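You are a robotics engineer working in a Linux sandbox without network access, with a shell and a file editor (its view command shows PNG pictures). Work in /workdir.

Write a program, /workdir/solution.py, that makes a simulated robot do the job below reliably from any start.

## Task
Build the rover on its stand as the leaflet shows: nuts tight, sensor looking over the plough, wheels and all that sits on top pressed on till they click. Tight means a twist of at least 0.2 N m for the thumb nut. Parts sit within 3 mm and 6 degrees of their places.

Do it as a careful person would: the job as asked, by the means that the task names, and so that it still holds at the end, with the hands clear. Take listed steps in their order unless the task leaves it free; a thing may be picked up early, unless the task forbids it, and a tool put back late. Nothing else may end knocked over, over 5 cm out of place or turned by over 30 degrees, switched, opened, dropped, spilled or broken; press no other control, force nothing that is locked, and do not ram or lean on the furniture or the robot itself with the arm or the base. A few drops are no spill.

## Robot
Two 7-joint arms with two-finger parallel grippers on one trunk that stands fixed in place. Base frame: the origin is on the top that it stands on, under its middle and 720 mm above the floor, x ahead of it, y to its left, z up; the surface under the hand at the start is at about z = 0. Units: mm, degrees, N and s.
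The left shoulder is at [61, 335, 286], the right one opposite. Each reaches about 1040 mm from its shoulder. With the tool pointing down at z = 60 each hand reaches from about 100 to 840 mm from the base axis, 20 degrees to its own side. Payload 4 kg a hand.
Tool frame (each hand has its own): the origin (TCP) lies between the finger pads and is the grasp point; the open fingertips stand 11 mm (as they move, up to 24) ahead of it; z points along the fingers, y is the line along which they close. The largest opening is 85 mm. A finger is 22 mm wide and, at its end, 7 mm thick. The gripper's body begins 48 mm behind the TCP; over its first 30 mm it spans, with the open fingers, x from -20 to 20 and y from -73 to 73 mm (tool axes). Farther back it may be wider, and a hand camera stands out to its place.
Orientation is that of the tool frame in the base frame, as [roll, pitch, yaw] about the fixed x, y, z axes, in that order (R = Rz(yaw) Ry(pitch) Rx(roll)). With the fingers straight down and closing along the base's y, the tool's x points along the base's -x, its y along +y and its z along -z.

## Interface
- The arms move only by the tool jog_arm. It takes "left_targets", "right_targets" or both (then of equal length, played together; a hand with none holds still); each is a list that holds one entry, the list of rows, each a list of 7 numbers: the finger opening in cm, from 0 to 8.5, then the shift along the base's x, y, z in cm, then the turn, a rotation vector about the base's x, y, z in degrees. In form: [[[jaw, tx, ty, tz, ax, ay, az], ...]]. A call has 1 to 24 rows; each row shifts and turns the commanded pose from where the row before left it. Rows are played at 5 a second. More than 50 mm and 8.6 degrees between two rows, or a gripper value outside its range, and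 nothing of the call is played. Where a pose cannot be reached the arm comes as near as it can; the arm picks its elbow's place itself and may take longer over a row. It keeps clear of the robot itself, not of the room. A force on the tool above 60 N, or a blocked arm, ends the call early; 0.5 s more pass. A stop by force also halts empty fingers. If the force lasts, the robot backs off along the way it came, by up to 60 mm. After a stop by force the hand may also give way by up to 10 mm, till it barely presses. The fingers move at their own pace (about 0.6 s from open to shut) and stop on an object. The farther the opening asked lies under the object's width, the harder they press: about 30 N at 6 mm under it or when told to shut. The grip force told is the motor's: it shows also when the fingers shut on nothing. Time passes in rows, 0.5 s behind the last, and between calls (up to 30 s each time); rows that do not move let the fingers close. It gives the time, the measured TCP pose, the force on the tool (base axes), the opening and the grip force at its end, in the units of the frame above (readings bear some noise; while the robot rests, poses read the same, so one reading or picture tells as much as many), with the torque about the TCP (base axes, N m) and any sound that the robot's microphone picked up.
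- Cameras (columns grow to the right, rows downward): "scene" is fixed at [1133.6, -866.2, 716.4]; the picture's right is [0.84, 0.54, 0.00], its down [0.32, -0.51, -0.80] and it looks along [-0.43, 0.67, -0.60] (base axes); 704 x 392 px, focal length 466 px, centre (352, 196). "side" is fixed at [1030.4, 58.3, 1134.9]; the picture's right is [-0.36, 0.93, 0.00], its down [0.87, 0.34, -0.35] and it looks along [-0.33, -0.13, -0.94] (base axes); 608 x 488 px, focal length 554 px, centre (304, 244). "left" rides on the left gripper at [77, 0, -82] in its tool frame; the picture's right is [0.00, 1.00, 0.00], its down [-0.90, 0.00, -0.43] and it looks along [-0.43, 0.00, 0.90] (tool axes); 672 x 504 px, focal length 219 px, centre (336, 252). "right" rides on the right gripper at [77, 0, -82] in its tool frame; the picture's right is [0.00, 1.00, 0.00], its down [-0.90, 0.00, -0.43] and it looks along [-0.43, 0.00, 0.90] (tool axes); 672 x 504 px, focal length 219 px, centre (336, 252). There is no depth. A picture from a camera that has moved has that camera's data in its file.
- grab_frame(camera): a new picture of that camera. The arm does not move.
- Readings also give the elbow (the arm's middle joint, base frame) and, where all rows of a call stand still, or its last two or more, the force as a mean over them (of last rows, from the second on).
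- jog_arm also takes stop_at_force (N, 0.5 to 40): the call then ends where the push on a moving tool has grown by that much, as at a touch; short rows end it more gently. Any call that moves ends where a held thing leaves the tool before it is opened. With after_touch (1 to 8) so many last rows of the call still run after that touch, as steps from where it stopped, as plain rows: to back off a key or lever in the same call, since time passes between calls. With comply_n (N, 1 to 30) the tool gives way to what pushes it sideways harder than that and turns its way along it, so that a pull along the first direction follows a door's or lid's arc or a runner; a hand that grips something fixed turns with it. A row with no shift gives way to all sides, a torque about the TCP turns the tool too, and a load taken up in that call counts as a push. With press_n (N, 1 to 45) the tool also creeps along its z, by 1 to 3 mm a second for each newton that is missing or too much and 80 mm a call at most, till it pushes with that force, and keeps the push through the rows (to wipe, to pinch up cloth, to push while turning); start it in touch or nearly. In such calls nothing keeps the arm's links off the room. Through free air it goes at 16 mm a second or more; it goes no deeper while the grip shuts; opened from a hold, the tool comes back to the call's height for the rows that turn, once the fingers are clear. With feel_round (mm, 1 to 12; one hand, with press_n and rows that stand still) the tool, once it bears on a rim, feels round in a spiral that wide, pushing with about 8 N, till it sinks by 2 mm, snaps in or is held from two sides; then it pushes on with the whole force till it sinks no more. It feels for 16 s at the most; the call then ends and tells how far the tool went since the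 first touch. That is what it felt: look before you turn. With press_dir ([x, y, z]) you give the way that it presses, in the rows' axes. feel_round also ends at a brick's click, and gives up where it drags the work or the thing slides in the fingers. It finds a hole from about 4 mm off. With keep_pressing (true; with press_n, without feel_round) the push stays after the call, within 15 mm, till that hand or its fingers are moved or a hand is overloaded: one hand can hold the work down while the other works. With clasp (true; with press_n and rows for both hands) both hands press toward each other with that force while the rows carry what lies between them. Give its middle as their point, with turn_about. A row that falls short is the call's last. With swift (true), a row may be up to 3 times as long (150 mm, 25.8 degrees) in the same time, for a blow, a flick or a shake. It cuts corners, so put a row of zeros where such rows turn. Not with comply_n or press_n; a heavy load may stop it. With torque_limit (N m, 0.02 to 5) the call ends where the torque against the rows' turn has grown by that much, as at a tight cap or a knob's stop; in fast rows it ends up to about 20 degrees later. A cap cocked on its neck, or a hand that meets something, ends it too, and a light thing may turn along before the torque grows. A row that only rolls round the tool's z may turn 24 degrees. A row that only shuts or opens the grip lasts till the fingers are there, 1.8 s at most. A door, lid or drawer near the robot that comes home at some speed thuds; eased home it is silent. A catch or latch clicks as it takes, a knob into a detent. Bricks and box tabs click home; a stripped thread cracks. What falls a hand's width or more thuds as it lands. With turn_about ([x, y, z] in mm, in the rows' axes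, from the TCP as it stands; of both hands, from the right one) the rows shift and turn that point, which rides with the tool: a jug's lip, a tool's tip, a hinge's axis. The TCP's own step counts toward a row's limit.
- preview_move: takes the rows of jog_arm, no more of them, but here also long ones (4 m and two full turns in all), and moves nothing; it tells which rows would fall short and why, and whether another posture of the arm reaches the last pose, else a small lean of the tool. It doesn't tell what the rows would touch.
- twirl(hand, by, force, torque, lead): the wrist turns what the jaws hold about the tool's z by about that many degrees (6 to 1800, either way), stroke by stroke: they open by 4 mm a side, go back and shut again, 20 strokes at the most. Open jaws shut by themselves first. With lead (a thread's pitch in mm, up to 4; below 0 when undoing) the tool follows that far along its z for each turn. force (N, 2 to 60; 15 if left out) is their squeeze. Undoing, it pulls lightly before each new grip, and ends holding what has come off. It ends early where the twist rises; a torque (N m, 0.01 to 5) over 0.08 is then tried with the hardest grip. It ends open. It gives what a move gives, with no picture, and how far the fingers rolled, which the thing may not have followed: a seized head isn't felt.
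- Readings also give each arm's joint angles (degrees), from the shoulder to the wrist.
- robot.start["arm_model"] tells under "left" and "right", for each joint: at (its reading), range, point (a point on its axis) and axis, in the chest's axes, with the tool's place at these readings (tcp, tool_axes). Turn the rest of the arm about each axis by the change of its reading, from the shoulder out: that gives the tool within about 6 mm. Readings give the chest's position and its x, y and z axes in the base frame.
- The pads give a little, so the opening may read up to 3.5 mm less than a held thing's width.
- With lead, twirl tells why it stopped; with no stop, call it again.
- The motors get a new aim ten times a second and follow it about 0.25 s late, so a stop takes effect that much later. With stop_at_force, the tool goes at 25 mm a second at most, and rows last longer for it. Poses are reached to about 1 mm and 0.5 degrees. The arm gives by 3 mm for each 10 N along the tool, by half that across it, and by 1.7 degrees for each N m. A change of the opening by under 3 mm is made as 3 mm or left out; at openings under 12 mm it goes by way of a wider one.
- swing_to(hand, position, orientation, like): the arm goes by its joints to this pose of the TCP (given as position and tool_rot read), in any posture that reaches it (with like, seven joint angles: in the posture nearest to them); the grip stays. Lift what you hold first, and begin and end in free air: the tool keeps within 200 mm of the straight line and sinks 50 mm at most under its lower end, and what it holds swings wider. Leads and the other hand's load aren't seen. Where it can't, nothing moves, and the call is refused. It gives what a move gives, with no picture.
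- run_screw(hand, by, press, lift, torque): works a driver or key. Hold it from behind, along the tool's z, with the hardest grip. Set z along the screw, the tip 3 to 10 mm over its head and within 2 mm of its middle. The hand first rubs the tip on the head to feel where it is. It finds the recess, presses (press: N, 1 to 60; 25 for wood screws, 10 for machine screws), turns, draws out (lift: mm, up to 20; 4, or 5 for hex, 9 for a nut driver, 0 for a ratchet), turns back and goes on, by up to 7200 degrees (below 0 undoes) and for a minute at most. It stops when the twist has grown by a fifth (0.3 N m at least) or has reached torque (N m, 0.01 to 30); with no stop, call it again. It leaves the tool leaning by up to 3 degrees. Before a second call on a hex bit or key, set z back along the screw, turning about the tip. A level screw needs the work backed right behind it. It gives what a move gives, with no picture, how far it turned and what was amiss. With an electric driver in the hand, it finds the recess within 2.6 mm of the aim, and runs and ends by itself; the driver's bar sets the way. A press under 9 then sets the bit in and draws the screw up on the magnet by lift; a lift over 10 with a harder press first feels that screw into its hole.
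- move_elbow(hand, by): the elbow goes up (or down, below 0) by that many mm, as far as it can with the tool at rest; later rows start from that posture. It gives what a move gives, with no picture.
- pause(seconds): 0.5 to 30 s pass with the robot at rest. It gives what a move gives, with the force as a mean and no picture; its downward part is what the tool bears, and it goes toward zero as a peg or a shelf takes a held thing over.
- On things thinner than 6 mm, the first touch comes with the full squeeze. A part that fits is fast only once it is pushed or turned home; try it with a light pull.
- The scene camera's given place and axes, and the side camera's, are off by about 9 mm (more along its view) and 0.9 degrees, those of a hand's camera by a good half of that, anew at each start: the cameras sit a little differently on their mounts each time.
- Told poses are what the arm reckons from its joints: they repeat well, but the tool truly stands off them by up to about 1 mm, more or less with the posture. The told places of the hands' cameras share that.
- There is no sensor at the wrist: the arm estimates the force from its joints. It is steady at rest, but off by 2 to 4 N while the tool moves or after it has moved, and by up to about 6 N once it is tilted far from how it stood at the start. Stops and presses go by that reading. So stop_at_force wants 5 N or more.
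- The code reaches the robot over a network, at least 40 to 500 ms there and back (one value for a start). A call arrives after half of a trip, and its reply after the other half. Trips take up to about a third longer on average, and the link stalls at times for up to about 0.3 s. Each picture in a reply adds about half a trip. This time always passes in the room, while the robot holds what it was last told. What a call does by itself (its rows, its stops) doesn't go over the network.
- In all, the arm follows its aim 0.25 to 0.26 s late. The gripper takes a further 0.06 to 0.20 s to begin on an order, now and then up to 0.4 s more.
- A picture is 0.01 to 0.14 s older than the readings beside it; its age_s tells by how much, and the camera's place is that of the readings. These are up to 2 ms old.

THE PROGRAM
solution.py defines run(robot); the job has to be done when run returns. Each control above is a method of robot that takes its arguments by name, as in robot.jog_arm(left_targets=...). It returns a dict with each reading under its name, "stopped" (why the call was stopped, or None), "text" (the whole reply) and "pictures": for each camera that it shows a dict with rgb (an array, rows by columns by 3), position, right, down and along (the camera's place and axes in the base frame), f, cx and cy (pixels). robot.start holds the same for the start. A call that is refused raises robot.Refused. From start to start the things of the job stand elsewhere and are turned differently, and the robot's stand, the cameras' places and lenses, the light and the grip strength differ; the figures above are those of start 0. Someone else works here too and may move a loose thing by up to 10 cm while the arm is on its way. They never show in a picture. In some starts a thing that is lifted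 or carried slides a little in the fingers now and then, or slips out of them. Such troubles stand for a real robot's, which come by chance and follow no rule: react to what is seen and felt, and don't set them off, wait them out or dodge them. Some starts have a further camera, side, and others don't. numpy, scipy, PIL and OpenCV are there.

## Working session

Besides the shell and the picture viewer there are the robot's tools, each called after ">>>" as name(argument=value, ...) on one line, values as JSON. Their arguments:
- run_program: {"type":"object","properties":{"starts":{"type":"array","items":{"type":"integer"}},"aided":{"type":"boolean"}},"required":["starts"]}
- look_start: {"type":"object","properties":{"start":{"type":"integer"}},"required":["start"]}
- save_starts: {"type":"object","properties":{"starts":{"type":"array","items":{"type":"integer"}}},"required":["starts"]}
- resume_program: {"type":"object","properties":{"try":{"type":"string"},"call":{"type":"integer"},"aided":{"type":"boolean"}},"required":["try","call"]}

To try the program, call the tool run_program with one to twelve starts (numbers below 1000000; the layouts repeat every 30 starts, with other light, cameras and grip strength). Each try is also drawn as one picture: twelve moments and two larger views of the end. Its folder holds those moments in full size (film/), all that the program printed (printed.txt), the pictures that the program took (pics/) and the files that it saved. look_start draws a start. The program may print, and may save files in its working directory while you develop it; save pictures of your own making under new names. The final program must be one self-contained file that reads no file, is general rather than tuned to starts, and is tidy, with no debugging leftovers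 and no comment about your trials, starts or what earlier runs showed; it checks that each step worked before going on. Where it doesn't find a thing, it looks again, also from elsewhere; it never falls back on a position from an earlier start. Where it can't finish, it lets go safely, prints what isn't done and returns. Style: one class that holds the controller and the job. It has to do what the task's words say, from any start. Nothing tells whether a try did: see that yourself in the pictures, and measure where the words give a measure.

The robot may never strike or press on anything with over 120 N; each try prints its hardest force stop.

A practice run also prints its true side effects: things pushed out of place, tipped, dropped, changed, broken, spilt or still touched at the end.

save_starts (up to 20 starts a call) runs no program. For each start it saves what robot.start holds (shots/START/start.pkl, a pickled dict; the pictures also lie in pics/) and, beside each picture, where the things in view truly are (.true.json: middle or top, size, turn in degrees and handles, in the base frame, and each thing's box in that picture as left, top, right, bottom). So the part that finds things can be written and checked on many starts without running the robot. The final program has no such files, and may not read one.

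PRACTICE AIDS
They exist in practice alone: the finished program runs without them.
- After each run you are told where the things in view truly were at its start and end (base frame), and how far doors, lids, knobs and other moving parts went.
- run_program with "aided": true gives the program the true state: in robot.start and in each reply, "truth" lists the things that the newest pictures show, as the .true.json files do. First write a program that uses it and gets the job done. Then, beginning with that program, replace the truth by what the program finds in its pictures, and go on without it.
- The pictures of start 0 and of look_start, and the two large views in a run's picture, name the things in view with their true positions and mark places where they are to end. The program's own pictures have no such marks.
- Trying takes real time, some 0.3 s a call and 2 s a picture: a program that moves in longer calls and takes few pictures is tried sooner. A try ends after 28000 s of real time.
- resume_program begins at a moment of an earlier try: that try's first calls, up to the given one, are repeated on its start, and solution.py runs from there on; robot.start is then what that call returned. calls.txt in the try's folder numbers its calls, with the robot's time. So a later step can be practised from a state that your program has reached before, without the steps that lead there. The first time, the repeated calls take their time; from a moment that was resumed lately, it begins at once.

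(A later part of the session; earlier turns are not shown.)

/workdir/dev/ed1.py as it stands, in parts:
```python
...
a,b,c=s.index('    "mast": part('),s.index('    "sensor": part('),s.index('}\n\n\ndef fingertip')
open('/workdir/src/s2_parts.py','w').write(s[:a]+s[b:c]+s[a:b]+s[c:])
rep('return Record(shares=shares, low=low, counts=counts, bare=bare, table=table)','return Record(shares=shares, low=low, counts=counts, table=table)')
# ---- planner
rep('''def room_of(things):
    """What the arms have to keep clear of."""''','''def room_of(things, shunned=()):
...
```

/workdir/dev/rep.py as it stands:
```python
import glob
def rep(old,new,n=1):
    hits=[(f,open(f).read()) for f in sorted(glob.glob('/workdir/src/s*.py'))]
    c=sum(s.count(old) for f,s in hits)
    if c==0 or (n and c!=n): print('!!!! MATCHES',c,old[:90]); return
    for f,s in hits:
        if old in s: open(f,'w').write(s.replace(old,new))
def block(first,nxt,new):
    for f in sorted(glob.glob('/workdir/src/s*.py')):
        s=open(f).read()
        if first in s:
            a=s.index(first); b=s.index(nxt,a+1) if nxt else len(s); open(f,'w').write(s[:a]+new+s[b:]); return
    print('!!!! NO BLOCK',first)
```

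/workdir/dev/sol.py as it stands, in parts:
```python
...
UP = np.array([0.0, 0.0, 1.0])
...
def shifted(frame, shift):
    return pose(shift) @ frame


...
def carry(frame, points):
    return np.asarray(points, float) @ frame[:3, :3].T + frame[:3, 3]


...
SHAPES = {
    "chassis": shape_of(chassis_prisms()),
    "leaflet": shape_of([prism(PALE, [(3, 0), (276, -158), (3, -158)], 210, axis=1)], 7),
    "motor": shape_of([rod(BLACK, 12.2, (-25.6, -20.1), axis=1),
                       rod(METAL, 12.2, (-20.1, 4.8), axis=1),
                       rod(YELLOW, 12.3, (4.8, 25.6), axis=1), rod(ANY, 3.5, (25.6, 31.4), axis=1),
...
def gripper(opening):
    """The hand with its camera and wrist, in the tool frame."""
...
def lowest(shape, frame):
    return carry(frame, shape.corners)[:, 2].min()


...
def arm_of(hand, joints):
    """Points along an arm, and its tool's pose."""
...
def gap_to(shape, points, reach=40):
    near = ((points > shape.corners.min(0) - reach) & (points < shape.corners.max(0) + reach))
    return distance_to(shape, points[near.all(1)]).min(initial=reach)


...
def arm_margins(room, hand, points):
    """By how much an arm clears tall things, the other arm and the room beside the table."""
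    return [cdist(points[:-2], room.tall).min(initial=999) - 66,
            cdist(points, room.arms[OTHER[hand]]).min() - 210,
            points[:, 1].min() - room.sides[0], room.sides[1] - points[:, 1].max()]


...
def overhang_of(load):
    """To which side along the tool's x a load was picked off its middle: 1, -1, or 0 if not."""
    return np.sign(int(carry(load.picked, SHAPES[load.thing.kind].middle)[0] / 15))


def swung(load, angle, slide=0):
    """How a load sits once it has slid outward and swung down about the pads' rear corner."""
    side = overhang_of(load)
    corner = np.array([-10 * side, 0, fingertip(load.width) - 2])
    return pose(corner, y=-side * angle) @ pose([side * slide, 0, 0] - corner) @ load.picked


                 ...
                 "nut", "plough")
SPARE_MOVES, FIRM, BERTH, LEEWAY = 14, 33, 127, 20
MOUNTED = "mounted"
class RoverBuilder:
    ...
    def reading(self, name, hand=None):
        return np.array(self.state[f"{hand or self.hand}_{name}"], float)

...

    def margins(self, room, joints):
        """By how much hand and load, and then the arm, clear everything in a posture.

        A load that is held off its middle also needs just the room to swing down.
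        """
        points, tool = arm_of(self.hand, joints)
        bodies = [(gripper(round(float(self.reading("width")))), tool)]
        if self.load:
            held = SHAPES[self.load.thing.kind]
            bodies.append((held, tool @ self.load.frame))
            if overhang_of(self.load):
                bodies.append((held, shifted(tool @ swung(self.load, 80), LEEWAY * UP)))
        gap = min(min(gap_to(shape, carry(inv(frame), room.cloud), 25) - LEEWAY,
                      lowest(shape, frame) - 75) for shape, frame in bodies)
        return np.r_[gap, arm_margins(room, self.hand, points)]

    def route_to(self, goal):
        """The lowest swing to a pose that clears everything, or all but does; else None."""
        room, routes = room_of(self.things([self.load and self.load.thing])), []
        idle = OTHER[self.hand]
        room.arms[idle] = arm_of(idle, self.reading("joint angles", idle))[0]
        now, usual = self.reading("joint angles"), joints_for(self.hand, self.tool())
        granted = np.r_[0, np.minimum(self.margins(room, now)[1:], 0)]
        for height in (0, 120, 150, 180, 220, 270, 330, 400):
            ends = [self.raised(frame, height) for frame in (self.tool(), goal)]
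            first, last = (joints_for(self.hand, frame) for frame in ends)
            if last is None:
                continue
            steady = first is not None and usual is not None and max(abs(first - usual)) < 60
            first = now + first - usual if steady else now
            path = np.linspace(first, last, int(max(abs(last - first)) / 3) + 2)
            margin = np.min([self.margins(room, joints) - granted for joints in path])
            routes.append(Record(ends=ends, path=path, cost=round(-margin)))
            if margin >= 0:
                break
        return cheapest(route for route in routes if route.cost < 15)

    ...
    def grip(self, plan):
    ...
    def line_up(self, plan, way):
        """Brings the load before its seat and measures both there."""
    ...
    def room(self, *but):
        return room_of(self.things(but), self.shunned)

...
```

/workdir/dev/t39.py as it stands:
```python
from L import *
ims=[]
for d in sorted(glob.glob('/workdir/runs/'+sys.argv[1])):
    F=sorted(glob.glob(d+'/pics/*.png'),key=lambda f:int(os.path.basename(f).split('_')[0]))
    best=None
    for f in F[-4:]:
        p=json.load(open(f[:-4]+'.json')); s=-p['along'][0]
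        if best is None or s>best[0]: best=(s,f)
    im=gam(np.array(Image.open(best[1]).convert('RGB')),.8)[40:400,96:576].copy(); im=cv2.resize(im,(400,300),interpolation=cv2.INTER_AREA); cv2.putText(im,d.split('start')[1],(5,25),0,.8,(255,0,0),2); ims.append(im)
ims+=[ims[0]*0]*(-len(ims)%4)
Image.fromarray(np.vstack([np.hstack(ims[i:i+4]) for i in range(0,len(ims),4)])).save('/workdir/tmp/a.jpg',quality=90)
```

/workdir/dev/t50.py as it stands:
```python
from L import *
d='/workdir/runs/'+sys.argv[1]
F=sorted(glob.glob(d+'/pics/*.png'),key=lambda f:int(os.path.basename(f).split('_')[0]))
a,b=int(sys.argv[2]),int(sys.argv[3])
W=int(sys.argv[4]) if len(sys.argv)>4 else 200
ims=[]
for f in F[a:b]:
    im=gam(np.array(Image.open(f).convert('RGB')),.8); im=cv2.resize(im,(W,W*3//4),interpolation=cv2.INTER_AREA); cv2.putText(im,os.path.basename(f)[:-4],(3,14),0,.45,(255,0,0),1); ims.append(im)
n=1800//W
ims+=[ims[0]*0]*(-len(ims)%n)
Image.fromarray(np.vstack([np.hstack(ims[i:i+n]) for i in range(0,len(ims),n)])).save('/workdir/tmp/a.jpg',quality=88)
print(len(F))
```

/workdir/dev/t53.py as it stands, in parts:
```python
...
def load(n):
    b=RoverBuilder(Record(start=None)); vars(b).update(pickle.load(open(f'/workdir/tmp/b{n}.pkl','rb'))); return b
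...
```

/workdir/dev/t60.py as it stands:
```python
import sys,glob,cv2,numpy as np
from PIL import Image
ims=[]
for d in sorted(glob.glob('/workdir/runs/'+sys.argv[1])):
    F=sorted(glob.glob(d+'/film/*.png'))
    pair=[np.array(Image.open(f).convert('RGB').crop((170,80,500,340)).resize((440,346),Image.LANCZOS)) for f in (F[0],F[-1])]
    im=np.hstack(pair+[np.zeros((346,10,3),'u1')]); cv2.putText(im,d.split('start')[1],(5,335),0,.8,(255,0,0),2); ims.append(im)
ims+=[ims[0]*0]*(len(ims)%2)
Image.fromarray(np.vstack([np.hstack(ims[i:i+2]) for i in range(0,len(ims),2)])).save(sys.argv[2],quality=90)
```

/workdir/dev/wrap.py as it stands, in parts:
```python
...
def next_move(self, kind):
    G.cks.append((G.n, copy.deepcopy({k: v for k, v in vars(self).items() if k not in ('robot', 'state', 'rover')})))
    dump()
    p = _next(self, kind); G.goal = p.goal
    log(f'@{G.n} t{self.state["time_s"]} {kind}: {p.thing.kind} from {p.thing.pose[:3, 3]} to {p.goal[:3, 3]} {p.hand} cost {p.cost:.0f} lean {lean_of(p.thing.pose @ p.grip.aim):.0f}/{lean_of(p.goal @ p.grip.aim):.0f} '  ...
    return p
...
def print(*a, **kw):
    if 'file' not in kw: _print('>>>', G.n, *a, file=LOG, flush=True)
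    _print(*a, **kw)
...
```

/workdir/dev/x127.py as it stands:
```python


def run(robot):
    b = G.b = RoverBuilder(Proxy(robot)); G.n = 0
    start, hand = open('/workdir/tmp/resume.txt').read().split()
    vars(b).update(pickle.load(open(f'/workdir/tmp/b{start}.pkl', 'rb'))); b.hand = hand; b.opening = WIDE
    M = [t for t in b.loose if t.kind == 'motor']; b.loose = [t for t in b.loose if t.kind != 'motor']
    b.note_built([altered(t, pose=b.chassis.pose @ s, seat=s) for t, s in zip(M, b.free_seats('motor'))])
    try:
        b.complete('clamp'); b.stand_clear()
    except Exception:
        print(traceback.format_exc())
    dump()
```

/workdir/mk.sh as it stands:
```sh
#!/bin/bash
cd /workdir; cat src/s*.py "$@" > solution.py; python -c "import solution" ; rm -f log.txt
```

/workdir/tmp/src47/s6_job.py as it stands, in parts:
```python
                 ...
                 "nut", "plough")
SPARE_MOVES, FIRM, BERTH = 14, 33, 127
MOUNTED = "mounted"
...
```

>>> resume_program(try="048_start127", call=133)

```text
start 127: the program ran to its end; ended at 388 s after 55 calls; force stops 0; side effects: none; picture: runs/052_start127/film.png
truly, at the start (base frame, mm): drive motor middle [719.0, -456.0, 16.0], turned -91.0 degrees; drive motor middle [659.0, -455.0, 16.0], turned -91.0 degrees; motor clamp middle [807.0, -424.0, 9.0], turned -171.0 degrees; drive motor middle [687.0, 99.0, 16.0], turned -91.0 degrees; drive motor middle [627.0, 101.0, 16.0], turned -91.0 degrees; motor clamp middle [539.0, 108.0, 9.0], turned 84.0 degrees; rover battery middle [555.0, -535.0, 13.0], turned -174.0 degrees; thumb nut middle [799.0, -104.0, 8.0], turned 107.0 degrees; thumb nut middle [423.0, -221.0, 8.0], turned -100.0 degrees; rover wheel middle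 [656.0, -271.0, 33.0], turned 91.0 degrees; rover wheel middle [657.0, 17.0, 33.0], turned 88.0 degrees; rover wheel middle [562.0, -272.0, 33.0], turned 91.0 degrees; rover wheel middle [563.0, 20.0, 33.0], turned 88.0 degrees; deck middle [415.0, -436.0, 8.0], turned -28.0 degrees; controller middle [496.0, 350.0, 12.0], turned 11.0 degrees; plough middle [519.0, -44.0, 17.0], turned 2.0 degrees
truly, at the end (base frame, mm): drive motor middle [530.0, -191.0, 42.0], turned 180.0 degrees; drive motor middle [653.0, -191.0, 42.0], turned 1.0 degrees; motor clamp middle [654.0, -150.0, 54.0], turned -90.0 degrees; drive motor middle [654.0, -108.0, 42.0], turned 0.0 degrees; drive motor middle [530.0, -108.0, 42.0], turned 178.0 degrees; motor clamp middle [529.0, -149.0, 54.0], turned 91.0 degrees; rover battery middle [555.0, -535.0, 13.0], turned -174.0 degrees; thumb nut middle [799.0, -104.0, 8.0], turned 107.0 degrees; thumb nut middle [423.0, -221.0, 8.0], turned -100.0 degrees; rover wheel middle [656.0, -271.0, 33.0], turned 91.0 degrees; rover wheel middle [657.0, 17.0, 33.0], turned 88.0 degrees; rover wheel middle [562.0, -272.0, 33.0], turned 91.0 degrees; rover wheel middle [563.0, 20.0, 33.0], turned 88.0 degrees; deck middle [415.0, -436.0, 8.0], turned -28.0 degrees; controller middle [496.0, 350.0, 12.0], turned 11.0 degrees; plough middle [519.0, -44.0, 17.0], turned 2.0 degrees
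```

```bash
cd /workdir && grep -v "measure_load" runs/052*/log.txt | cut -c1-200; cat tmp/o0 tmp/o1
```

```text
@0 t281.0 clamp: clamp from [539.1 107.7   0.1] to [ 529.4 -149.5   45. ] right cost 4 lean 0/0 w34 open 50/50 r0+0 SEAT
     approach #4 clamp 0.62 [-0.4 1.2 -0.0|0.1 -0.0 0.1] 
     rover #15 0.45 [0.3 0.8 0.3|0.0 0.1 -0.0]
     rover #18 0.48 [0.0 0.8 0.1|-0.0 -0.1 -0.1]
     rover #23 0.47 [-0.1 1.0 -0.0|-0.1 0.0 -0.0]
     is_seated #27 clamp 0.64 [0.0 -0.1 -1.2|-1.4 -0.5 0.6] 
@27 t333.8 clamp: clamp from [ 806.6 -421.8    1.6] to [ 653.4 -149.4   45. ] right cost 9 lean 12/12 w34 open 50/50 r0+0 SEAT
     approach #30 clamp 0.82 [1.0 -1.2 -0.1|0.0 -0.0 0.0] 
     rover #42 0.49 [0.2 1.1 -0.1|0.0 0.0 -0.2]
     rover #45 0.48 [0.0 1.5 -0.3|0.1 -0.0 -0.1]
     rover #50 0.47 [0.2 1.2 -0.1|0.1 -0.0 -0.1]
     is_seated #54 clamp 0.68 [0.3 -0.1 -0.9|-0.5 0.3 -0.2] 
2 clamp[-1] (120,138,-5)->(180,180,-5)
8 clamp[-1] (120,138,-5)->(180,180,-5); clamp[1] (105,140,0)->(220,220,-5); deck[1] (120,141,-5)->(220,220,-5); plough[1] (150,150,-3)->(270,270,-5)
14 clamp[1] (103,138,0)->(180,180,-5); plough[-1] (220,220,-5)->(220,220,8)
20 clamp[1] (103,138,0)->(180,180,-5); controller[-1] (120,160,-5)->(180,180,-5); plough[1] (150,150,-3)->(220,220,-5)
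3 clamp[-1] (120,138,-5)->(180,180,-5); plough[1] (150,150,-2)->(220,220,-5)
9 clamp[-1] (120,138,-5)->(180,180,-5)
15 clamp[-1] (120,138,-5)->(180,180,-5)
21 clamp[-1] (120,138,-5)->(180,180,-4); clamp[1] (120,140,-5)->(220,220,-5); plough[1] (150,150,-4)->(270,270,-5)
```

```bash
cd /workdir/dev && python - <<'E'
from rep import *
block('    def margins(self, room, joints):','    def route_to(','''    def margins(self, room, joints):
        """By how much hand and load, and then the arm, clear everything in a posture.

        A load that is held off its middle had better have the room to swing down, too.
        """
        def margin(shape, frame):
            gap = gap_to(shape, carry(inv(frame), room.cloud), 25)
            return min(gap - 20, lowest(shape, frame) - 75)

        points, tool = arm_of(self.hand, joints)
        gaps = [margin(gripper(round(float(self.reading("width")))), tool)]
        if self.load:
            held = SHAPES[self.load.thing.kind]
            gaps.append(margin(held, tool @ self.load.frame))
            if overhang_of(self.load):
                gaps.append(max(-1, margin(held, shifted(tool @ swung(self.load, 80), 25 * UP))))
        return np.r_[min(gaps), arm_margins(room, self.hand, points)]

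''')
rep("SPARE_MOVES, FIRM, BERTH, LEEWAY = 14, 33, 127, 20","SPARE_MOVES, FIRM, BERTH = 14, 33, 127")
s=open('x127.py').read().replace("""    try:
        b.complete""","""    try:
        p = b.next_move('clamp'); held = inv(p.grip.frame); b.opening = 0.0
        b.load = Record(thing=p.thing, frame=held, picked=held, width=33.9, homes=[p.thing.pose])
        try: b.line_up(p, -UP)
        except RuntimeError as e: print('first:', e)
        b.complete""")
open('x127b.py','w').write(s)
E
(python t64.py 2 > ../tmp/o0 2>&1 &) ; sleep 3; cd .. && echo "127 right" > tmp/resume.txt && ./mk.sh dev/wrap.py dev/x127b.py; cat runs/0[2-4]*/printed.txt | grep -o "the [a-z]* slipped" | sort | uniq -c
```

```text
      4 the battery slipped
      3 the clamp slipped
      3 the deck slipped
      1 the mast slipped
      9 the nut slipped
      4 the plough slipped
      4 the sensor slipped
```

>>> resume_program(try="051_start127", call=148)

```text
start 127: the program ran to its end; ended at 478 s after 77 calls; force stops 0; side effects: none; picture: runs/053_start127/film.png
truly, at the start (base frame, mm): drive motor middle [719.0, -456.0, 16.0], turned -91.0 degrees; drive motor middle [659.0, -455.0, 16.0], turned -91.0 degrees; motor clamp middle [807.0, -424.0, 9.0], turned -171.0 degrees; drive motor middle [687.0, 99.0, 16.0], turned -91.0 degrees; drive motor middle [627.0, 101.0, 16.0], turned -91.0 degrees; motor clamp middle [539.0, 108.0, 9.0], turned 84.0 degrees; rover battery middle [555.0, -535.0, 13.0], turned -174.0 degrees; thumb nut middle [799.0, -104.0, 8.0], turned 107.0 degrees; thumb nut middle [423.0, -221.0, 8.0], turned -100.0 degrees; rover wheel middle [656.0, -271.0, 33.0], turned 91.0 degrees; rover wheel middle [657.0, 17.0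, 33.0], turned 88.0 degrees; rover wheel middle [562.0, -272.0, 33.0], turned 91.0 degrees; rover wheel middle [563.0, 20.0, 33.0], turned 88.0 degrees; deck middle [415.0, -436.0, 8.0], turned -28.0 degrees; controller middle [496.0, 350.0, 12.0], turned 11.0 degrees; plough middle [519.0, -44.0, 17.0], turned 2.0 degrees
truly, at the end (base frame, mm): drive motor middle [530.0, -191.0, 42.0], turned 180.0 degrees; drive motor middle [654.0, -191.0, 42.0], turned 180.0 degrees; motor clamp middle [654.0, -150.0, 54.0], turned -90.0 degrees; drive motor middle [654.0, -108.0, 42.0], turned 0.0 degrees; drive motor middle [530.0, -108.0, 42.0], turned 0.0 degrees; motor clamp middle [530.0, -150.0, 54.0], turned 90.0 degrees; rover battery middle [555.0, -535.0, 13.0], turned -174.0 degrees; thumb nut middle [799.0, -104.0, 8.0], turned 107.0 degrees; thumb nut middle [423.0, -221.0, 8.0], turned -100.0 degrees; rover wheel middle [656.0, -271.0, 33.0], turned 91.0 degrees; rover wheel middle [657.0, 17.0, 33.0], turned 88.0 degrees; rover wheel middle [562.0, -272.0, 33.0], turned 91.0 degrees; rover wheel middle [563.0, 20.0, 33.0], turned 88.0 degrees; deck middle [415.0, -436.0, 8.0], turned -28.0 degrees; controller middle [496.0, 350.0, 12.0], turned 11.0 degrees; plough middle [519.0, -44.0, 17.0], turned 2.0 degrees
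```

```bash
cd /workdir && grep -v "measure_load\|rover #" runs/053*/log.txt | cut -c1-200; cat tmp/o0; ./mk.sh; python dev/lint.py; wc -l solution.py
```

```text
@0 t313.2 clamp: clamp from [539.1 107.7   0.1] to [ 529.4 -149.5   45. ] right cost 4 lean 0/0 w34 open 50/50 r0+0 SEAT
   #11 t338.5 jog_arm {'stop_at_force': 5} off [10.4 257.9 -45.3|0.1 0.1 -6.3] F [1.2, 0.9, 2.0] w 33.9 stopped in row 5 (right hand): the force on the   
   review #22 R0 v4 8s: clamp 0.57 [540 109   9] r0+0
@22 t365.9 clamp: clamp from [540.  109.4   0.1] to [ 529.4 -149.5   45. ] right cost 4 lean 0/0 w34 open 50/50 r0+0 SEAT
     approach #25 clamp 0.60 [-0.6 0.0 0.0|-0.0 -0.0 0.2] 
     is_seated #49 clamp 0.62 [0.2 0.4 -0.8|1.2 1.0 -0.1] 
@49 t420.5 clamp: clamp from [ 806.6 -421.8    1.6] to [ 653.4 -149.4   45. ] right cost 9 lean 12/12 w34 open 50/50 r0+0 SEAT
     approach #52 clamp 0.83 [0.9 -1.1 -0.1|0.0 -0.0 0.1] 
     is_seated #76 clamp 0.72 [0.3 -0.2 -0.5|-0.6 0.3 -0.1] 
2 clamp[-1] (120,138,-5)->(180,180,-5)
8 clamp[-1] (120,138,-5)->(180,180,-5); clamp[1] (105,140,0)->(180,180,-1); deck[1] (120,141,-5)->(220,220,-5); plough[1] (150,150,-3)->(270,270,-5)
14 clamp[1] (103,138,0)->(180,180,-5); plough[-1] (220,220,-5)->(220,220,1)
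20 clamp[1] (103,138,0)->(180,180,-5); controller[-1] (120,160,-5)->(180,180,-5); plough[1] (150,150,-3)->(220,220,-5)
26 
2067 lines
2066 solution.py
```

```bash
cd /workdir && sed -i 's/        try: b.line_up(p, -UP)/        b.travel(b.tool_for(shifted(p.goal, 65 * UP)))\n        try: b.line_up(p, -UP)/' dev/x127b.py && ./mk.sh dev/wrap.py dev/x127b.py
```

```text
(no output)
```

>>> resume_program(try="048_start127", call=147)

```text
start 127: the program ran to its end; ended at 507 s after 75 calls; force stops 0; side effects: none; picture: runs/054_start127/film.png
truly, at the start (base frame, mm): drive motor middle [719.0, -456.0, 16.0], turned -91.0 degrees; drive motor middle [659.0, -455.0, 16.0], turned -91.0 degrees; motor clamp middle [807.0, -424.0, 9.0], turned -171.0 degrees; drive motor middle [687.0, 99.0, 16.0], turned -91.0 degrees; drive motor middle [627.0, 101.0, 16.0], turned -91.0 degrees; motor clamp middle [539.0, 108.0, 9.0], turned 84.0 degrees; rover battery middle [555.0, -535.0, 13.0], turned -174.0 degrees; thumb nut middle [799.0, -104.0, 8.0], turned 107.0 degrees; thumb nut middle [423.0, -221.0, 8.0], turned -100.0 degrees; rover wheel middle [656.0, -271.0, 33.0], turned 91.0 degrees; rover wheel middle [657.0, 17.0, 33.0], turned 88.0 degrees; rover wheel middle [562.0, -272.0, 33.0], turned 91.0 degrees; rover wheel middle [563.0, 20.0, 33.0], turned 88.0 degrees; deck middle [415.0, -436.0, 8.0], turned -28.0 degrees; controller middle [496.0, 350.0, 12.0], turned 11.0 degrees; plough middle [519.0, -44.0, 17.0], turned 2.0 degrees
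truly, at the end (base frame, mm): drive motor middle [530.0, -191.0, 42.0], turned 1.0 degrees; drive motor middle [654.0, -191.0, 42.0], turned 179.0 degrees; motor clamp middle [530.0, -150.0, 54.0], turned -90.0 degrees; drive motor middle [654.0, -108.0, 42.0], turned 0.0 degrees; drive motor middle [530.0, -108.0, 42.0], turned 180.0 degrees; motor clamp middle [653.0, -150.0, 54.0], turned 90.0 degrees; rover battery middle [555.0, -535.0, 13.0], turned -174.0 degrees; thumb nut middle [799.0, -104.0, 8.0], turned 107.0 degrees; thumb nut middle [423.0, -221.0, 8.0], turned -100.0 degrees; rover wheel middle [656.0, -271.0, 33.0], turned 91.0 degrees; rover wheel middle [657.0, 17.0, 33.0], turned 88.0 degrees; rover wheel middle [562.0, -272.0, 33.0], turned 91.0 degrees; rover wheel middle [563.0, 20.0, 33.0], turned 88.0 degrees; deck middle [415.0, -436.0, 8.0], turned -28.0 degrees; controller middle [496.0, 350.0, 12.0], turned 11.0 degrees; plough middle [519.0, -44.0, 17.0], turned 2.0 degrees
first: the clamp sits badly in the fingers
```

```bash
cd /workdir && grep -v "measure_load\|rover #" runs/054*/log.txt | cut -c1-200; ./mk.sh; python dev/lint.py; cd dev; python t50.py 054_start127 0 12 300
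```

```text
@0 t309.5 clamp: clamp from [539.1 107.7   0.1] to [ 529.4 -149.5   45. ] right cost 4 lean 0/0 w34 open 50/50 r0+0 SEAT
   SWUNG #3 clamp [-21.7 2.9 44.8|1.6 -67.2 5.1]
>>> 3 first: the clamp sits badly in the fingers
   review #20 R0 v4 7s: clamp 0.48 [420   8  44] r1+0
@20 t372.3 clamp: clamp from [ 806.6 -421.8    1.6] to [ 529.4 -149.5   45. ] right cost 9 lean 12/12 w34 open 50/50 r0+0 SEAT
     approach #23 clamp 0.82 [1.0 -1.3 -0.1|0.0 -0.0 -0.1] 
   #42 t429.3 jog_arm {'stop_at_force': 6} off [0.9 1.6 -0.4|-0.1 -0.3 0.2] F [0.6, 1.0, 0.4] w 33.9 stopped in row 19 (right hand): the force on the  
     is_seated #47 clamp 0.76 [0.2 0.0 -0.7|-0.2 0.2 0.3] 
@47 t435.4 clamp: clamp from [420.4  17.1  43.8] to [ 653.4 -149.4   45. ] right cost 58 lean 40/50 w34 open 50/44 r0+0 SEAT
     approach #50 clamp 0.58 [0.3 2.2 -0.1|0.1 0.1 0.9] 
     is_seated #74 clamp 0.65 [0.1 0.9 -0.6|1.0 0.0 -0.3] 
2067 lines
16
```

View /workdir/tmp/a.jpg

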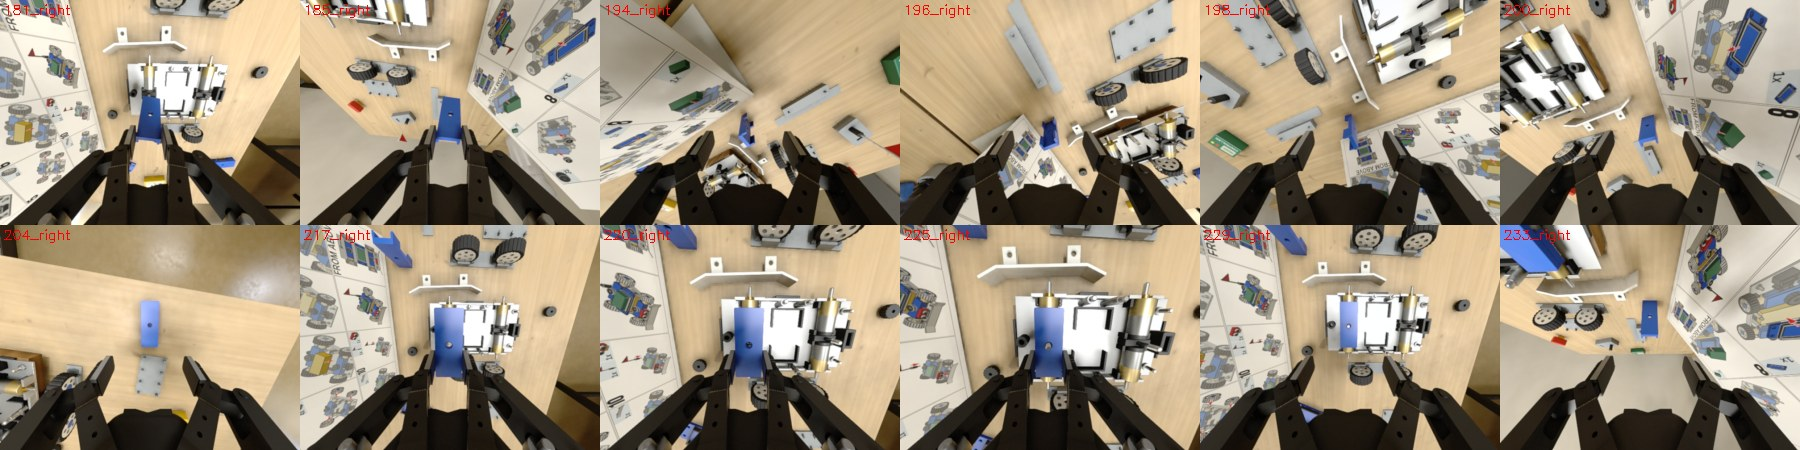

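```bash
cd /workdir && ./mk.sh && cp solution.py tmp/clean55.py && grep -c "pickle\|open(" solution.py; awk 'length>100' solution.py | wc -l
```

```text
0
0
```

>>> run_program(starts=[134,140,141,144,157,158])

```text
start 134: the program ran to its end; ended at 1562 s after 644 calls; force stops 0; side effects: none; picture: runs/055_start134/film.png
truly, at the start (base frame, mm): drive motor middle [683.0, -108.0, 16.0], turned -75.0 degrees; drive motor middle [626.0, -123.0, 16.0], turned -75.0 degrees; motor clamp middle [438.0, -28.0, 9.0], turned -117.0 degrees; drive motor middle [754.0, 445.0, 16.0], turned -84.0 degrees; drive motor middle [694.0, 440.0, 16.0], turned -84.0 degrees; motor clamp middle [478.0, 325.0, 9.0], turned 151.0 degrees; rover battery middle [588.0, -241.0, 13.0], turned 31.0 degrees; thumb nut middle [467.0, 66.0, 8.0], turned 86.0 degrees; thumb nut middle [655.0, 293.0, 8.0], turned -177.0 degrees; rover wheel middle [627.0, 41.0, 33.0], turned 83.0 degrees; rover wheel middle [685.0, 355.0, 33.0], turned 87.0 degrees; rover wheel middle [534.0, 53.0, 33.0], turned 83.0 degrees; rover wheel middle [591.0, 359.0, 33.0], turned 87.0 degrees; deck middle [787.0, -217.0, 8.0], turned -73.0 degrees; controller middle [805.0, 599.0, 12.0], turned -21.0 degrees; plough middle [466.0, 545.0, 14.0], turned -74.0 degrees
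truly, at the end (base frame, mm): drive motor middle [654.0, 160.0, 42.0], turned 1.0 degrees; drive motor middle [530.0, 158.0, 42.0], turned 47.0 degrees; motor clamp middle [529.0, 199.0, 54.0], turned -89.0 degrees; drive motor middle [528.0, 241.0, 42.0], turned -179.0 degrees; drive motor middle [652.0, 243.0, 42.0], turned 148.0 degrees; motor clamp middle [653.0, 201.0, 54.0], turned 91.0 degrees; rover battery middle [592.0, 200.0, 43.0], turned 91.0 degrees; thumb nut middle [529.0, 199.0, 70.0], turned 93.0 degrees; thumb nut middle [653.0, 201.0, 70.0], turned 157.0 degrees; rover wheel middle [655.0, 127.0, 42.0], turned -179.0 degrees; rover wheel middle [528.0, 274.0, 42.0], turned -179.0 degrees; rover wheel middle [530.0, 125.0, 42.0], turned -179.0 degrees; rover wheel middle [651.0, 276.0, 42.0], turned -179.0 degrees; deck middle [591.0, 200.0, 74.0], turned 91.0 degrees; controller middle [591.0, 200.0, 84.0], turned -89.0 degrees; plough middle [701.0, 202.0, 37.0], turned 91.0 degrees
Trying again: the nut isn't where it was.
The rover is built.

start 140: the program ran to its end; ended at 1441 s after 679 calls; force stops 0; side effects: none; picture: runs/055_start140/film.png
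truly, at the start (base frame, mm): drive motor middle [750.0, -477.0, 16.0], turned -110.0 degrees; drive motor middle [693.0, -457.0, 16.0], turned -110.0 degrees; motor clamp middle [623.0, -644.0, 9.0], turned 54.0 degrees; drive motor middle [600.0, 78.0, 16.0], turned -65.0 degrees; drive motor middle [545.0, 53.0, 16.0], turned -65.0 degrees; motor clamp middle [450.0, -141.0, 9.0], turned -89.0 degrees; rover battery middle [768.0, -621.0, 13.0], turned 54.0 degrees; thumb nut middle [837.0, -365.0, 8.0], turned 162.0 degrees; thumb nut middle [833.0, -207.0, 8.0], turned 5.0 degrees; rover wheel middle [684.0, -344.0, 33.0], turned 94.0 degrees; rover wheel middle [674.0, -94.0, 33.0], turned 90.0 degrees; rover wheel middle [590.0, -350.0, 33.0], turned 94.0 degrees; rover wheel middle [580.0, -94.0, 33.0], turned 90.0 degrees; deck middle [527.0, -489.0, 8.0], turned 105.0 degrees; controller middle [721.0, 143.0, 12.0], turned 91.0 degrees; plough middle [443.0, 96.0, 21.0], turned 87.0 degrees
truly, at the end (base frame, mm): drive motor middle [529.0, -241.0, 42.0], turned 0.0 degrees; drive motor middle [654.0, -241.0, 42.0], turned 113.0 degrees; motor clamp middle [653.0, -199.0, 54.0], turned 90.0 degrees; drive motor middle [529.0, -157.0, 42.0], turned 140.0 degrees; drive motor middle [654.0, -158.0, 42.0], turned 30.0 degrees; motor clamp middle [529.0, -199.0, 54.0], turned -90.0 degrees; rover battery middle [592.0, -200.0, 43.0], turned 90.0 degrees; thumb nut middle [529.0, -199.0, 70.0], turned -133.0 degrees; thumb nut middle [653.0, -199.0, 70.0], turned -144.0 degrees; rover wheel middle [653.0, -274.0, 42.0], turned 180.0 degrees; rover wheel middle [654.0, -126.0, 42.0], turned 0.0 degrees; rover wheel middle [529.0, -274.0, 42.0], turned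 180.0 degrees; rover wheel middle [530.0, -125.0, 42.0], turned 180.0 degrees; deck middle [591.0, -199.0, 74.0], turned 90.0 degrees; controller middle [591.0, -199.0, 84.0], turned 90.0 degrees; plough middle [701.0, -200.0, 37.0], turned 90.0 degrees
Trying again: the wheel isn't where it was.
The rover is built.

start 141: the program ran to its end; ended at 1452 s after 630 calls; force stops 0; side effects: none; picture: runs/055_start141/film.png
truly, at the start (base frame, mm): drive motor middle [666.0, -416.0, 16.0], turned -80.0 degrees; drive motor middle [607.0, -426.0, 16.0], turned -80.0 degrees; motor clamp middle [503.0, -544.0, 9.0], turned -5.0 degrees; drive motor middle [768.0, 119.0, 16.0], turned -98.0 degrees; drive motor middle [708.0, 127.0, 16.0], turned -98.0 degrees; motor clamp middle [670.0, 347.0, 9.0], turned -100.0 degrees; rover battery middle [771.0, -429.0, 13.0], turned -7.0 degrees; thumb nut middle [578.0, -38.0, 8.0], turned 152.0 degrees; thumb nut middle [573.0, 85.0, 8.0], turned 51.0 degrees; rover wheel middle [747.0, -266.0, 33.0], turned 118.0 degrees; rover wheel middle [758.0, 26.0, 33.0], turned 101.0 degrees; rover wheel middle [664.0, -310.0, 33.0], turned 118.0 degrees; rover wheel middle [666.0, 7.0, 33.0], turned 101.0 degrees; deck middle [502.0, -422.0, 8.0], turned -61.0 degrees; controller middle [778.0, 230.0, 12.0], turned -71.0 degrees; plough middle [422.0, 44.0, 17.0], turned -89.0 degrees
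truly, at the end (base frame, mm): drive motor middle [528.0, -191.0, 42.0], turned 16.0 degrees; drive motor middle [653.0, -192.0, 42.0], turned 112.0 degrees; motor clamp middle [528.0, -150.0, 54.0], turned 90.0 degrees; drive motor middle [653.0, -108.0, 42.0], turned 180.0 degrees; drive motor middle [528.0, -108.0, 42.0], turned 162.0 degrees; motor clamp middle [652.0, -150.0, 54.0], turned -90.0 degrees; rover battery middle [591.0, -149.0, 43.0], turned 90.0 degrees; thumb nut middle [653.0, -150.0, 70.0], turned 126.0 degrees; thumb nut middle [529.0, -150.0, 70.0], turned -6.0 degrees; rover wheel middle [528.0, -224.0, 42.0], turned 0.0 degrees; rover wheel middle [653.0, -76.0, 42.0], turned 180.0 degrees; rover wheel middle [653.0, -224.0, 42.0], turned 0.0 degrees; rover wheel middle [528.0, -76.0, 42.0], turned 0.0 degrees; deck middle [591.0, -150.0, 74.0], turned -90.0 degrees; controller middle [591.0, -150.0, 84.0], turned -90.0 degrees; plough middle [701.0, -150.0, 37.0], turned 90.0 degrees
The rover is built.

start 144: the program ran to its end; ended at 1396 s after 643 calls; force stops 0; side effects: none; picture: runs/055_start144/film.png
truly, at the start (base frame, mm): drive motor middle [681.0, -116.0, 16.0], turned -117.0 degrees; drive motor middle [628.0, -88.0, 16.0], turned -117.0 degrees; motor clamp middle [813.0, -95.0, 9.0], turned 38.0 degrees; drive motor middle [609.0, 451.0, 16.0], turned -99.0 degrees; drive motor middle [550.0, 461.0, 16.0], turned -99.0 degrees; motor clamp middle [390.0, 530.0, 9.0], turned 118.0 degrees; rover battery middle [508.0, -142.0, 13.0], turned -154.0 degrees; thumb nut middle [682.0, -191.0, 8.0], turned 8.0 degrees; thumb nut middle [554.0, 357.0, 8.0], turned -135.0 degrees; rover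 wheel middle [695.0, 49.0, 33.0], turned 84.0 degrees; rover wheel middle [744.0, 374.0, 33.0], turned 91.0 degrees; rover wheel middle [601.0, 58.0, 33.0], turned 84.0 degrees; rover wheel middle [650.0, 373.0, 33.0], turned 91.0 degrees; deck middle [385.0, -109.0, 8.0], turned -113.0 degrees; controller middle [788.0, 623.0, 12.0], turned -26.0 degrees; plough middle [508.0, 688.0, 17.0], turned -27.0 degrees
truly, at the end (base frame, mm): drive motor middle [653.0, 159.0, 42.0], turned -1.0 degrees; drive motor middle [528.0, 160.0, 42.0], turned 16.0 degrees; motor clamp middle [653.0, 200.0, 54.0], turned 89.0 degrees; drive motor middle [529.0, 243.0, 42.0], turned 165.0 degrees; drive motor middle [654.0, 241.0, 42.0], turned 29.0 degrees; motor clamp middle [529.0, 201.0, 54.0], turned 89.0 degrees; rover battery middle [591.0, 200.0, 43.0], turned -92.0 degrees; thumb nut middle [653.0, 200.0, 70.0], turned 72.0 degrees; thumb nut middle [529.0, 201.0, 70.0], turned -175.0 degrees; rover wheel middle [528.0, 127.0, 42.0], turned 0.0 degrees; rover wheel middle [530.0, 275.0, 42.0], turned 179.0 degrees; rover wheel middle [653.0, 126.0, 42.0], turned -1.0 degrees; rover wheel middle [654.0, 274.0, 42.0], turned -1.0 degrees; deck middle [591.0, 201.0, 74.0], turned -90.0 degrees; controller middle [591.0, 201.0, 84.0], turned -90.0 degrees; plough middle [701.0, 200.0, 37.0], turned 89.0 degrees
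The rover is built.

start 157: the program ran to its end; ended at 1586 s after 722 calls; force stops 0; side effects: none; picture: runs/055_start157/film.png
truly, at the start (base frame, mm): drive motor middle [718.0, -456.0, 16.0], turned -91.0 degrees; drive motor middle [658.0, -455.0, 16.0], turned -91.0 degrees; motor clamp middle [807.0, -425.0, 9.0], turned -171.0 degrees; drive motor middle [687.0, 99.0, 16.0], turned -91.0 degrees; drive motor middle [627.0, 100.0, 16.0], turned -91.0 degrees; motor clamp middle [539.0, 108.0, 9.0], turned 84.0 degrees; rover battery middle [555.0, -535.0, 13.0], turned -174.0 degrees; thumb nut middle [799.0, -104.0, 8.0], turned 107.0 degrees; thumb nut middle [423.0, -221.0, 8.0], turned -101.0 degrees; rover wheel middle [655.0, -271.0, 33.0], turned 91.0 degrees; rover wheel middle [657.0, 16.0, 33.0], turned 88.0 degrees; rover wheel middle [562.0, -272.0, 33.0], turned 91.0 degrees; rover wheel middle [563.0, 19.0, 33.0], turned 88.0 degrees; deck middle [415.0, -436.0, 8.0], turned -28.0 degrees; controller middle [496.0, 350.0, 12.0], turned 11.0 degrees; plough middle [519.0, -44.0, 17.0], turned 2.0 degrees
truly, at the end (base frame, mm): drive motor middle [529.0, -192.0, 42.0], turned 138.0 degrees; drive motor middle [653.0, -191.0, 42.0], turned 92.0 degrees; motor clamp middle [653.0, -150.0, 54.0], turned -91.0 degrees; drive motor middle [652.0, -109.0, 42.0], turned 4.0 degrees; drive motor middle [529.0, -109.0, 42.0], turned 55.0 degrees; motor clamp middle [528.0, -151.0, 54.0], turned 90.0 degrees; rover battery middle [591.0, -151.0, 43.0], turned -90.0 degrees; thumb nut middle [653.0, -150.0, 70.0], turned 139.0 degrees; thumb nut middle [529.0, -151.0, 70.0], turned -130.0 degrees; rover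 wheel middle [652.0, -224.0, 42.0], turned 0.0 degrees; rover wheel middle [529.0, -77.0, 42.0], turned 0.0 degrees; rover wheel middle [529.0, -225.0, 42.0], turned 0.0 degrees; rover wheel middle [652.0, -77.0, 42.0], turned 180.0 degrees; deck middle [591.0, -151.0, 74.0], turned 90.0 degrees; controller middle [591.0, -151.0, 84.0], turned 90.0 degrees; plough middle [701.0, -150.0, 37.0], turned 90.0 degrees
Trying again: the plough slipped out of the fingers.
Trying again: the battery slipped out of the fingers.
Trying again: stopped in row 4 (right hand): the held thing left the tool; the commanded pose is now the measured one.
The rover is built.

start 158: the program ran to its end; ended at 1667 s after 691 calls; force stops 0; side effects: none; picture: runs/055_start158/film.png
truly, at the start (base frame, mm): drive motor middle [679.0, -452.0, 16.0], turned -82.0 degrees; drive motor middle [619.0, -460.0, 16.0], turned -82.0 degrees; motor clamp middle [507.0, -493.0, 9.0], turned -91.0 degrees; drive motor middle [615.0, 122.0, 16.0], turned -119.0 degrees; drive motor middle [563.0, 151.0, 16.0], turned -119.0 degrees; motor clamp middle [725.0, 327.0, 9.0], turned -92.0 degrees; rover battery middle [326.0, -480.0, 13.0], turned 119.0 degrees; thumb nut middle [764.0, -553.0, 8.0], turned 52.0 degrees; thumb nut middle [438.0, -251.0, 8.0], turned 94.0 degrees; rover wheel middle [572.0, -316.0, 33.0], turned 96.0 degrees; rover wheel middle [726.0, 29.0, 33.0], turned 111.0 degrees; rover wheel middle [479.0, -327.0, 33.0], turned 96.0 degrees; rover wheel middle [638.0, -5.0, 33.0], turned 111.0 degrees; deck middle [758.0, -301.0, 8.0], turned 95.0 degrees; controller middle [709.0, 212.0, 12.0], turned 53.0 degrees; plough middle [427.0,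 50.0, 20.0], turned -100.0 degrees
truly, at the end (base frame, mm): drive motor middle [529.0, -191.0, 42.0], turned 108.0 degrees; drive motor middle [653.0, -192.0, 42.0], turned -101.0 degrees; motor clamp middle [530.0, -150.0, 54.0], turned -90.0 degrees; drive motor middle [530.0, -109.0, 42.0], turned 72.0 degrees; drive motor middle [654.0, -110.0, 42.0], turned 82.0 degrees; motor clamp middle [653.0, -152.0, 54.0], turned -90.0 degrees; rover battery middle [592.0, -150.0, 43.0], turned 89.0 degrees; thumb nut middle [653.0, -151.0, 70.0], turned 84.0 degrees; thumb nut middle [529.0, -150.0, 70.0], turned 100.0 degrees; rover wheel middle [652.0, -225.0, 42.0], turned -1.0 degrees; rover wheel middle [654.0, -77.0, 42.0], turned 180.0 degrees; rover wheel middle [529.0, -224.0, 42.0], turned -1.0 degrees; rover wheel middle [530.0, -76.0, 42.0], turned -1.0 degrees; deck middle [591.0, -150.0, 74.0], turned 89.0 degrees; controller middle [591.0, -150.0, 84.0], turned -91.0 degrees; plough middle [701.0, -151.0, 37.0], turned 89.0 degrees
The rover is built.
```

```bash
cd /workdir && python dev/t60.py '055*' tmp/b.jpg && cd dev && python t39.py '055*'
```

```text
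(no output)
```

View /workdir/tmp/a.jpg

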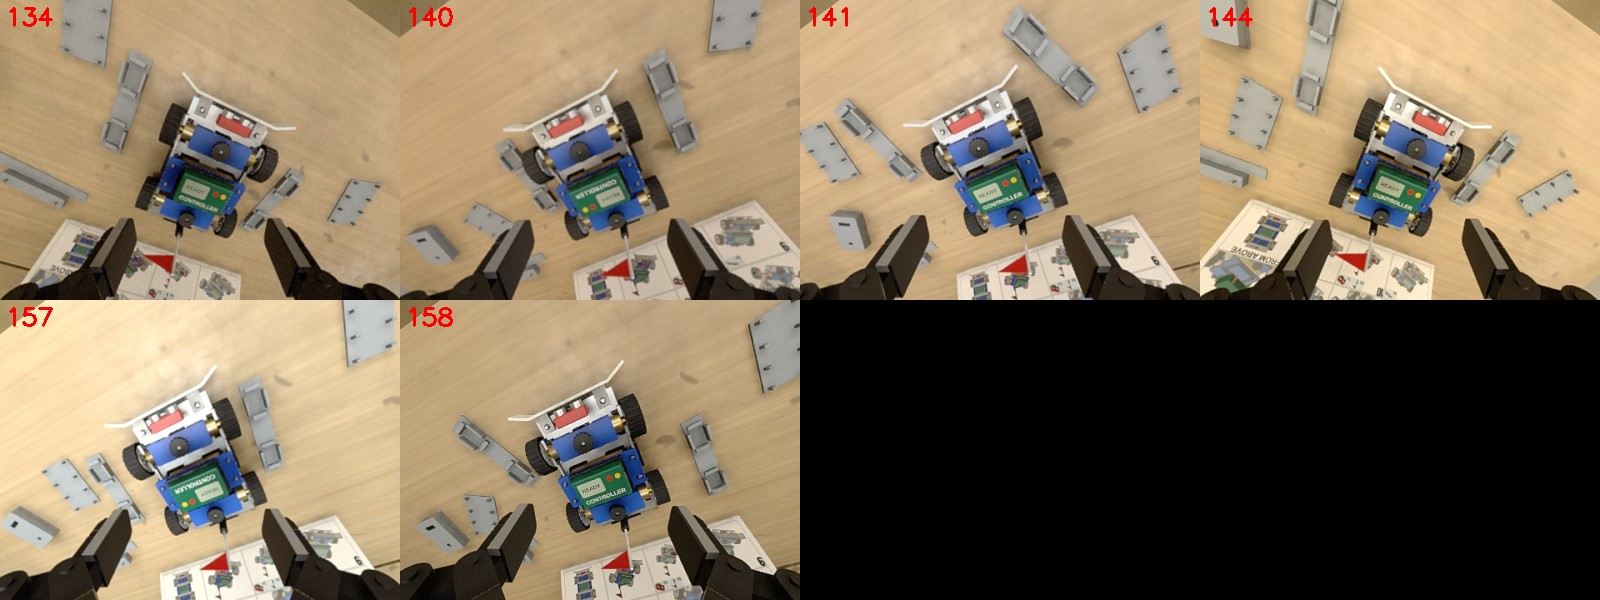

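View /workdir/tmp/b.jpg

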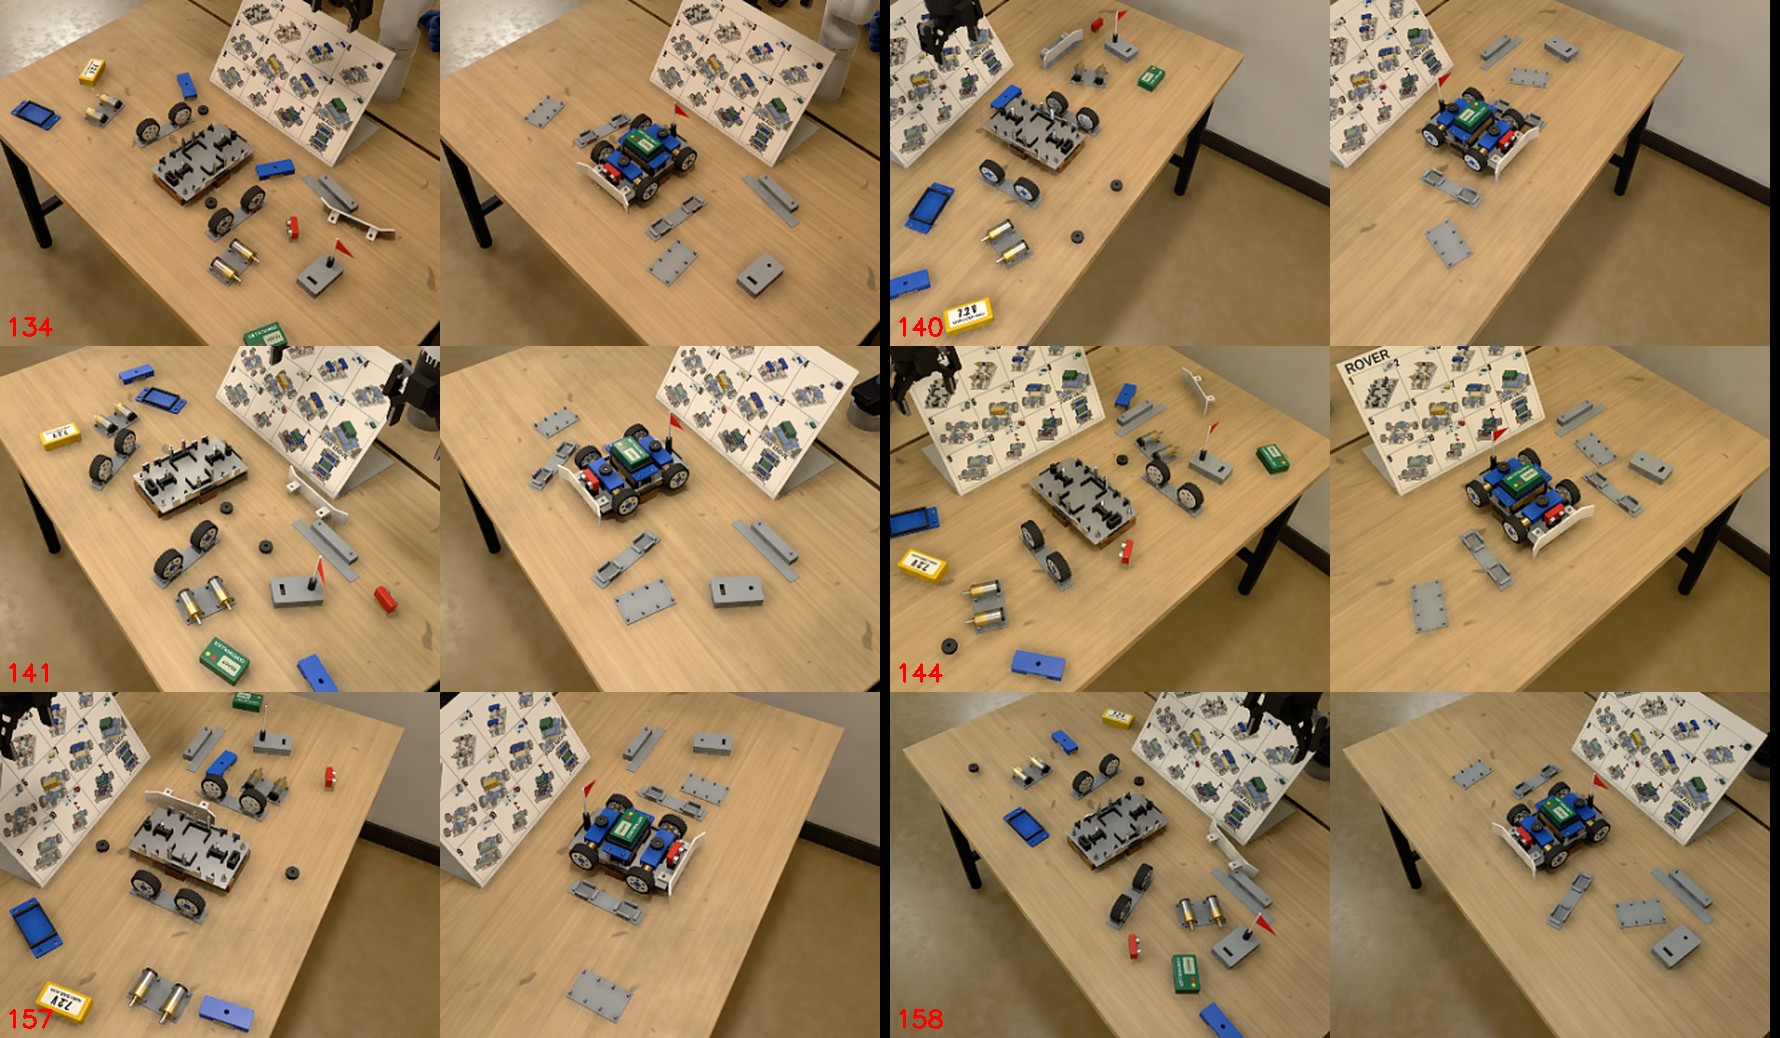

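```bash
cd /workdir/dev && python t50.py 055_start157 86 140 200; cmp ../solution.py ../tmp/clean55.py && echo same
```

```text
115
same
```

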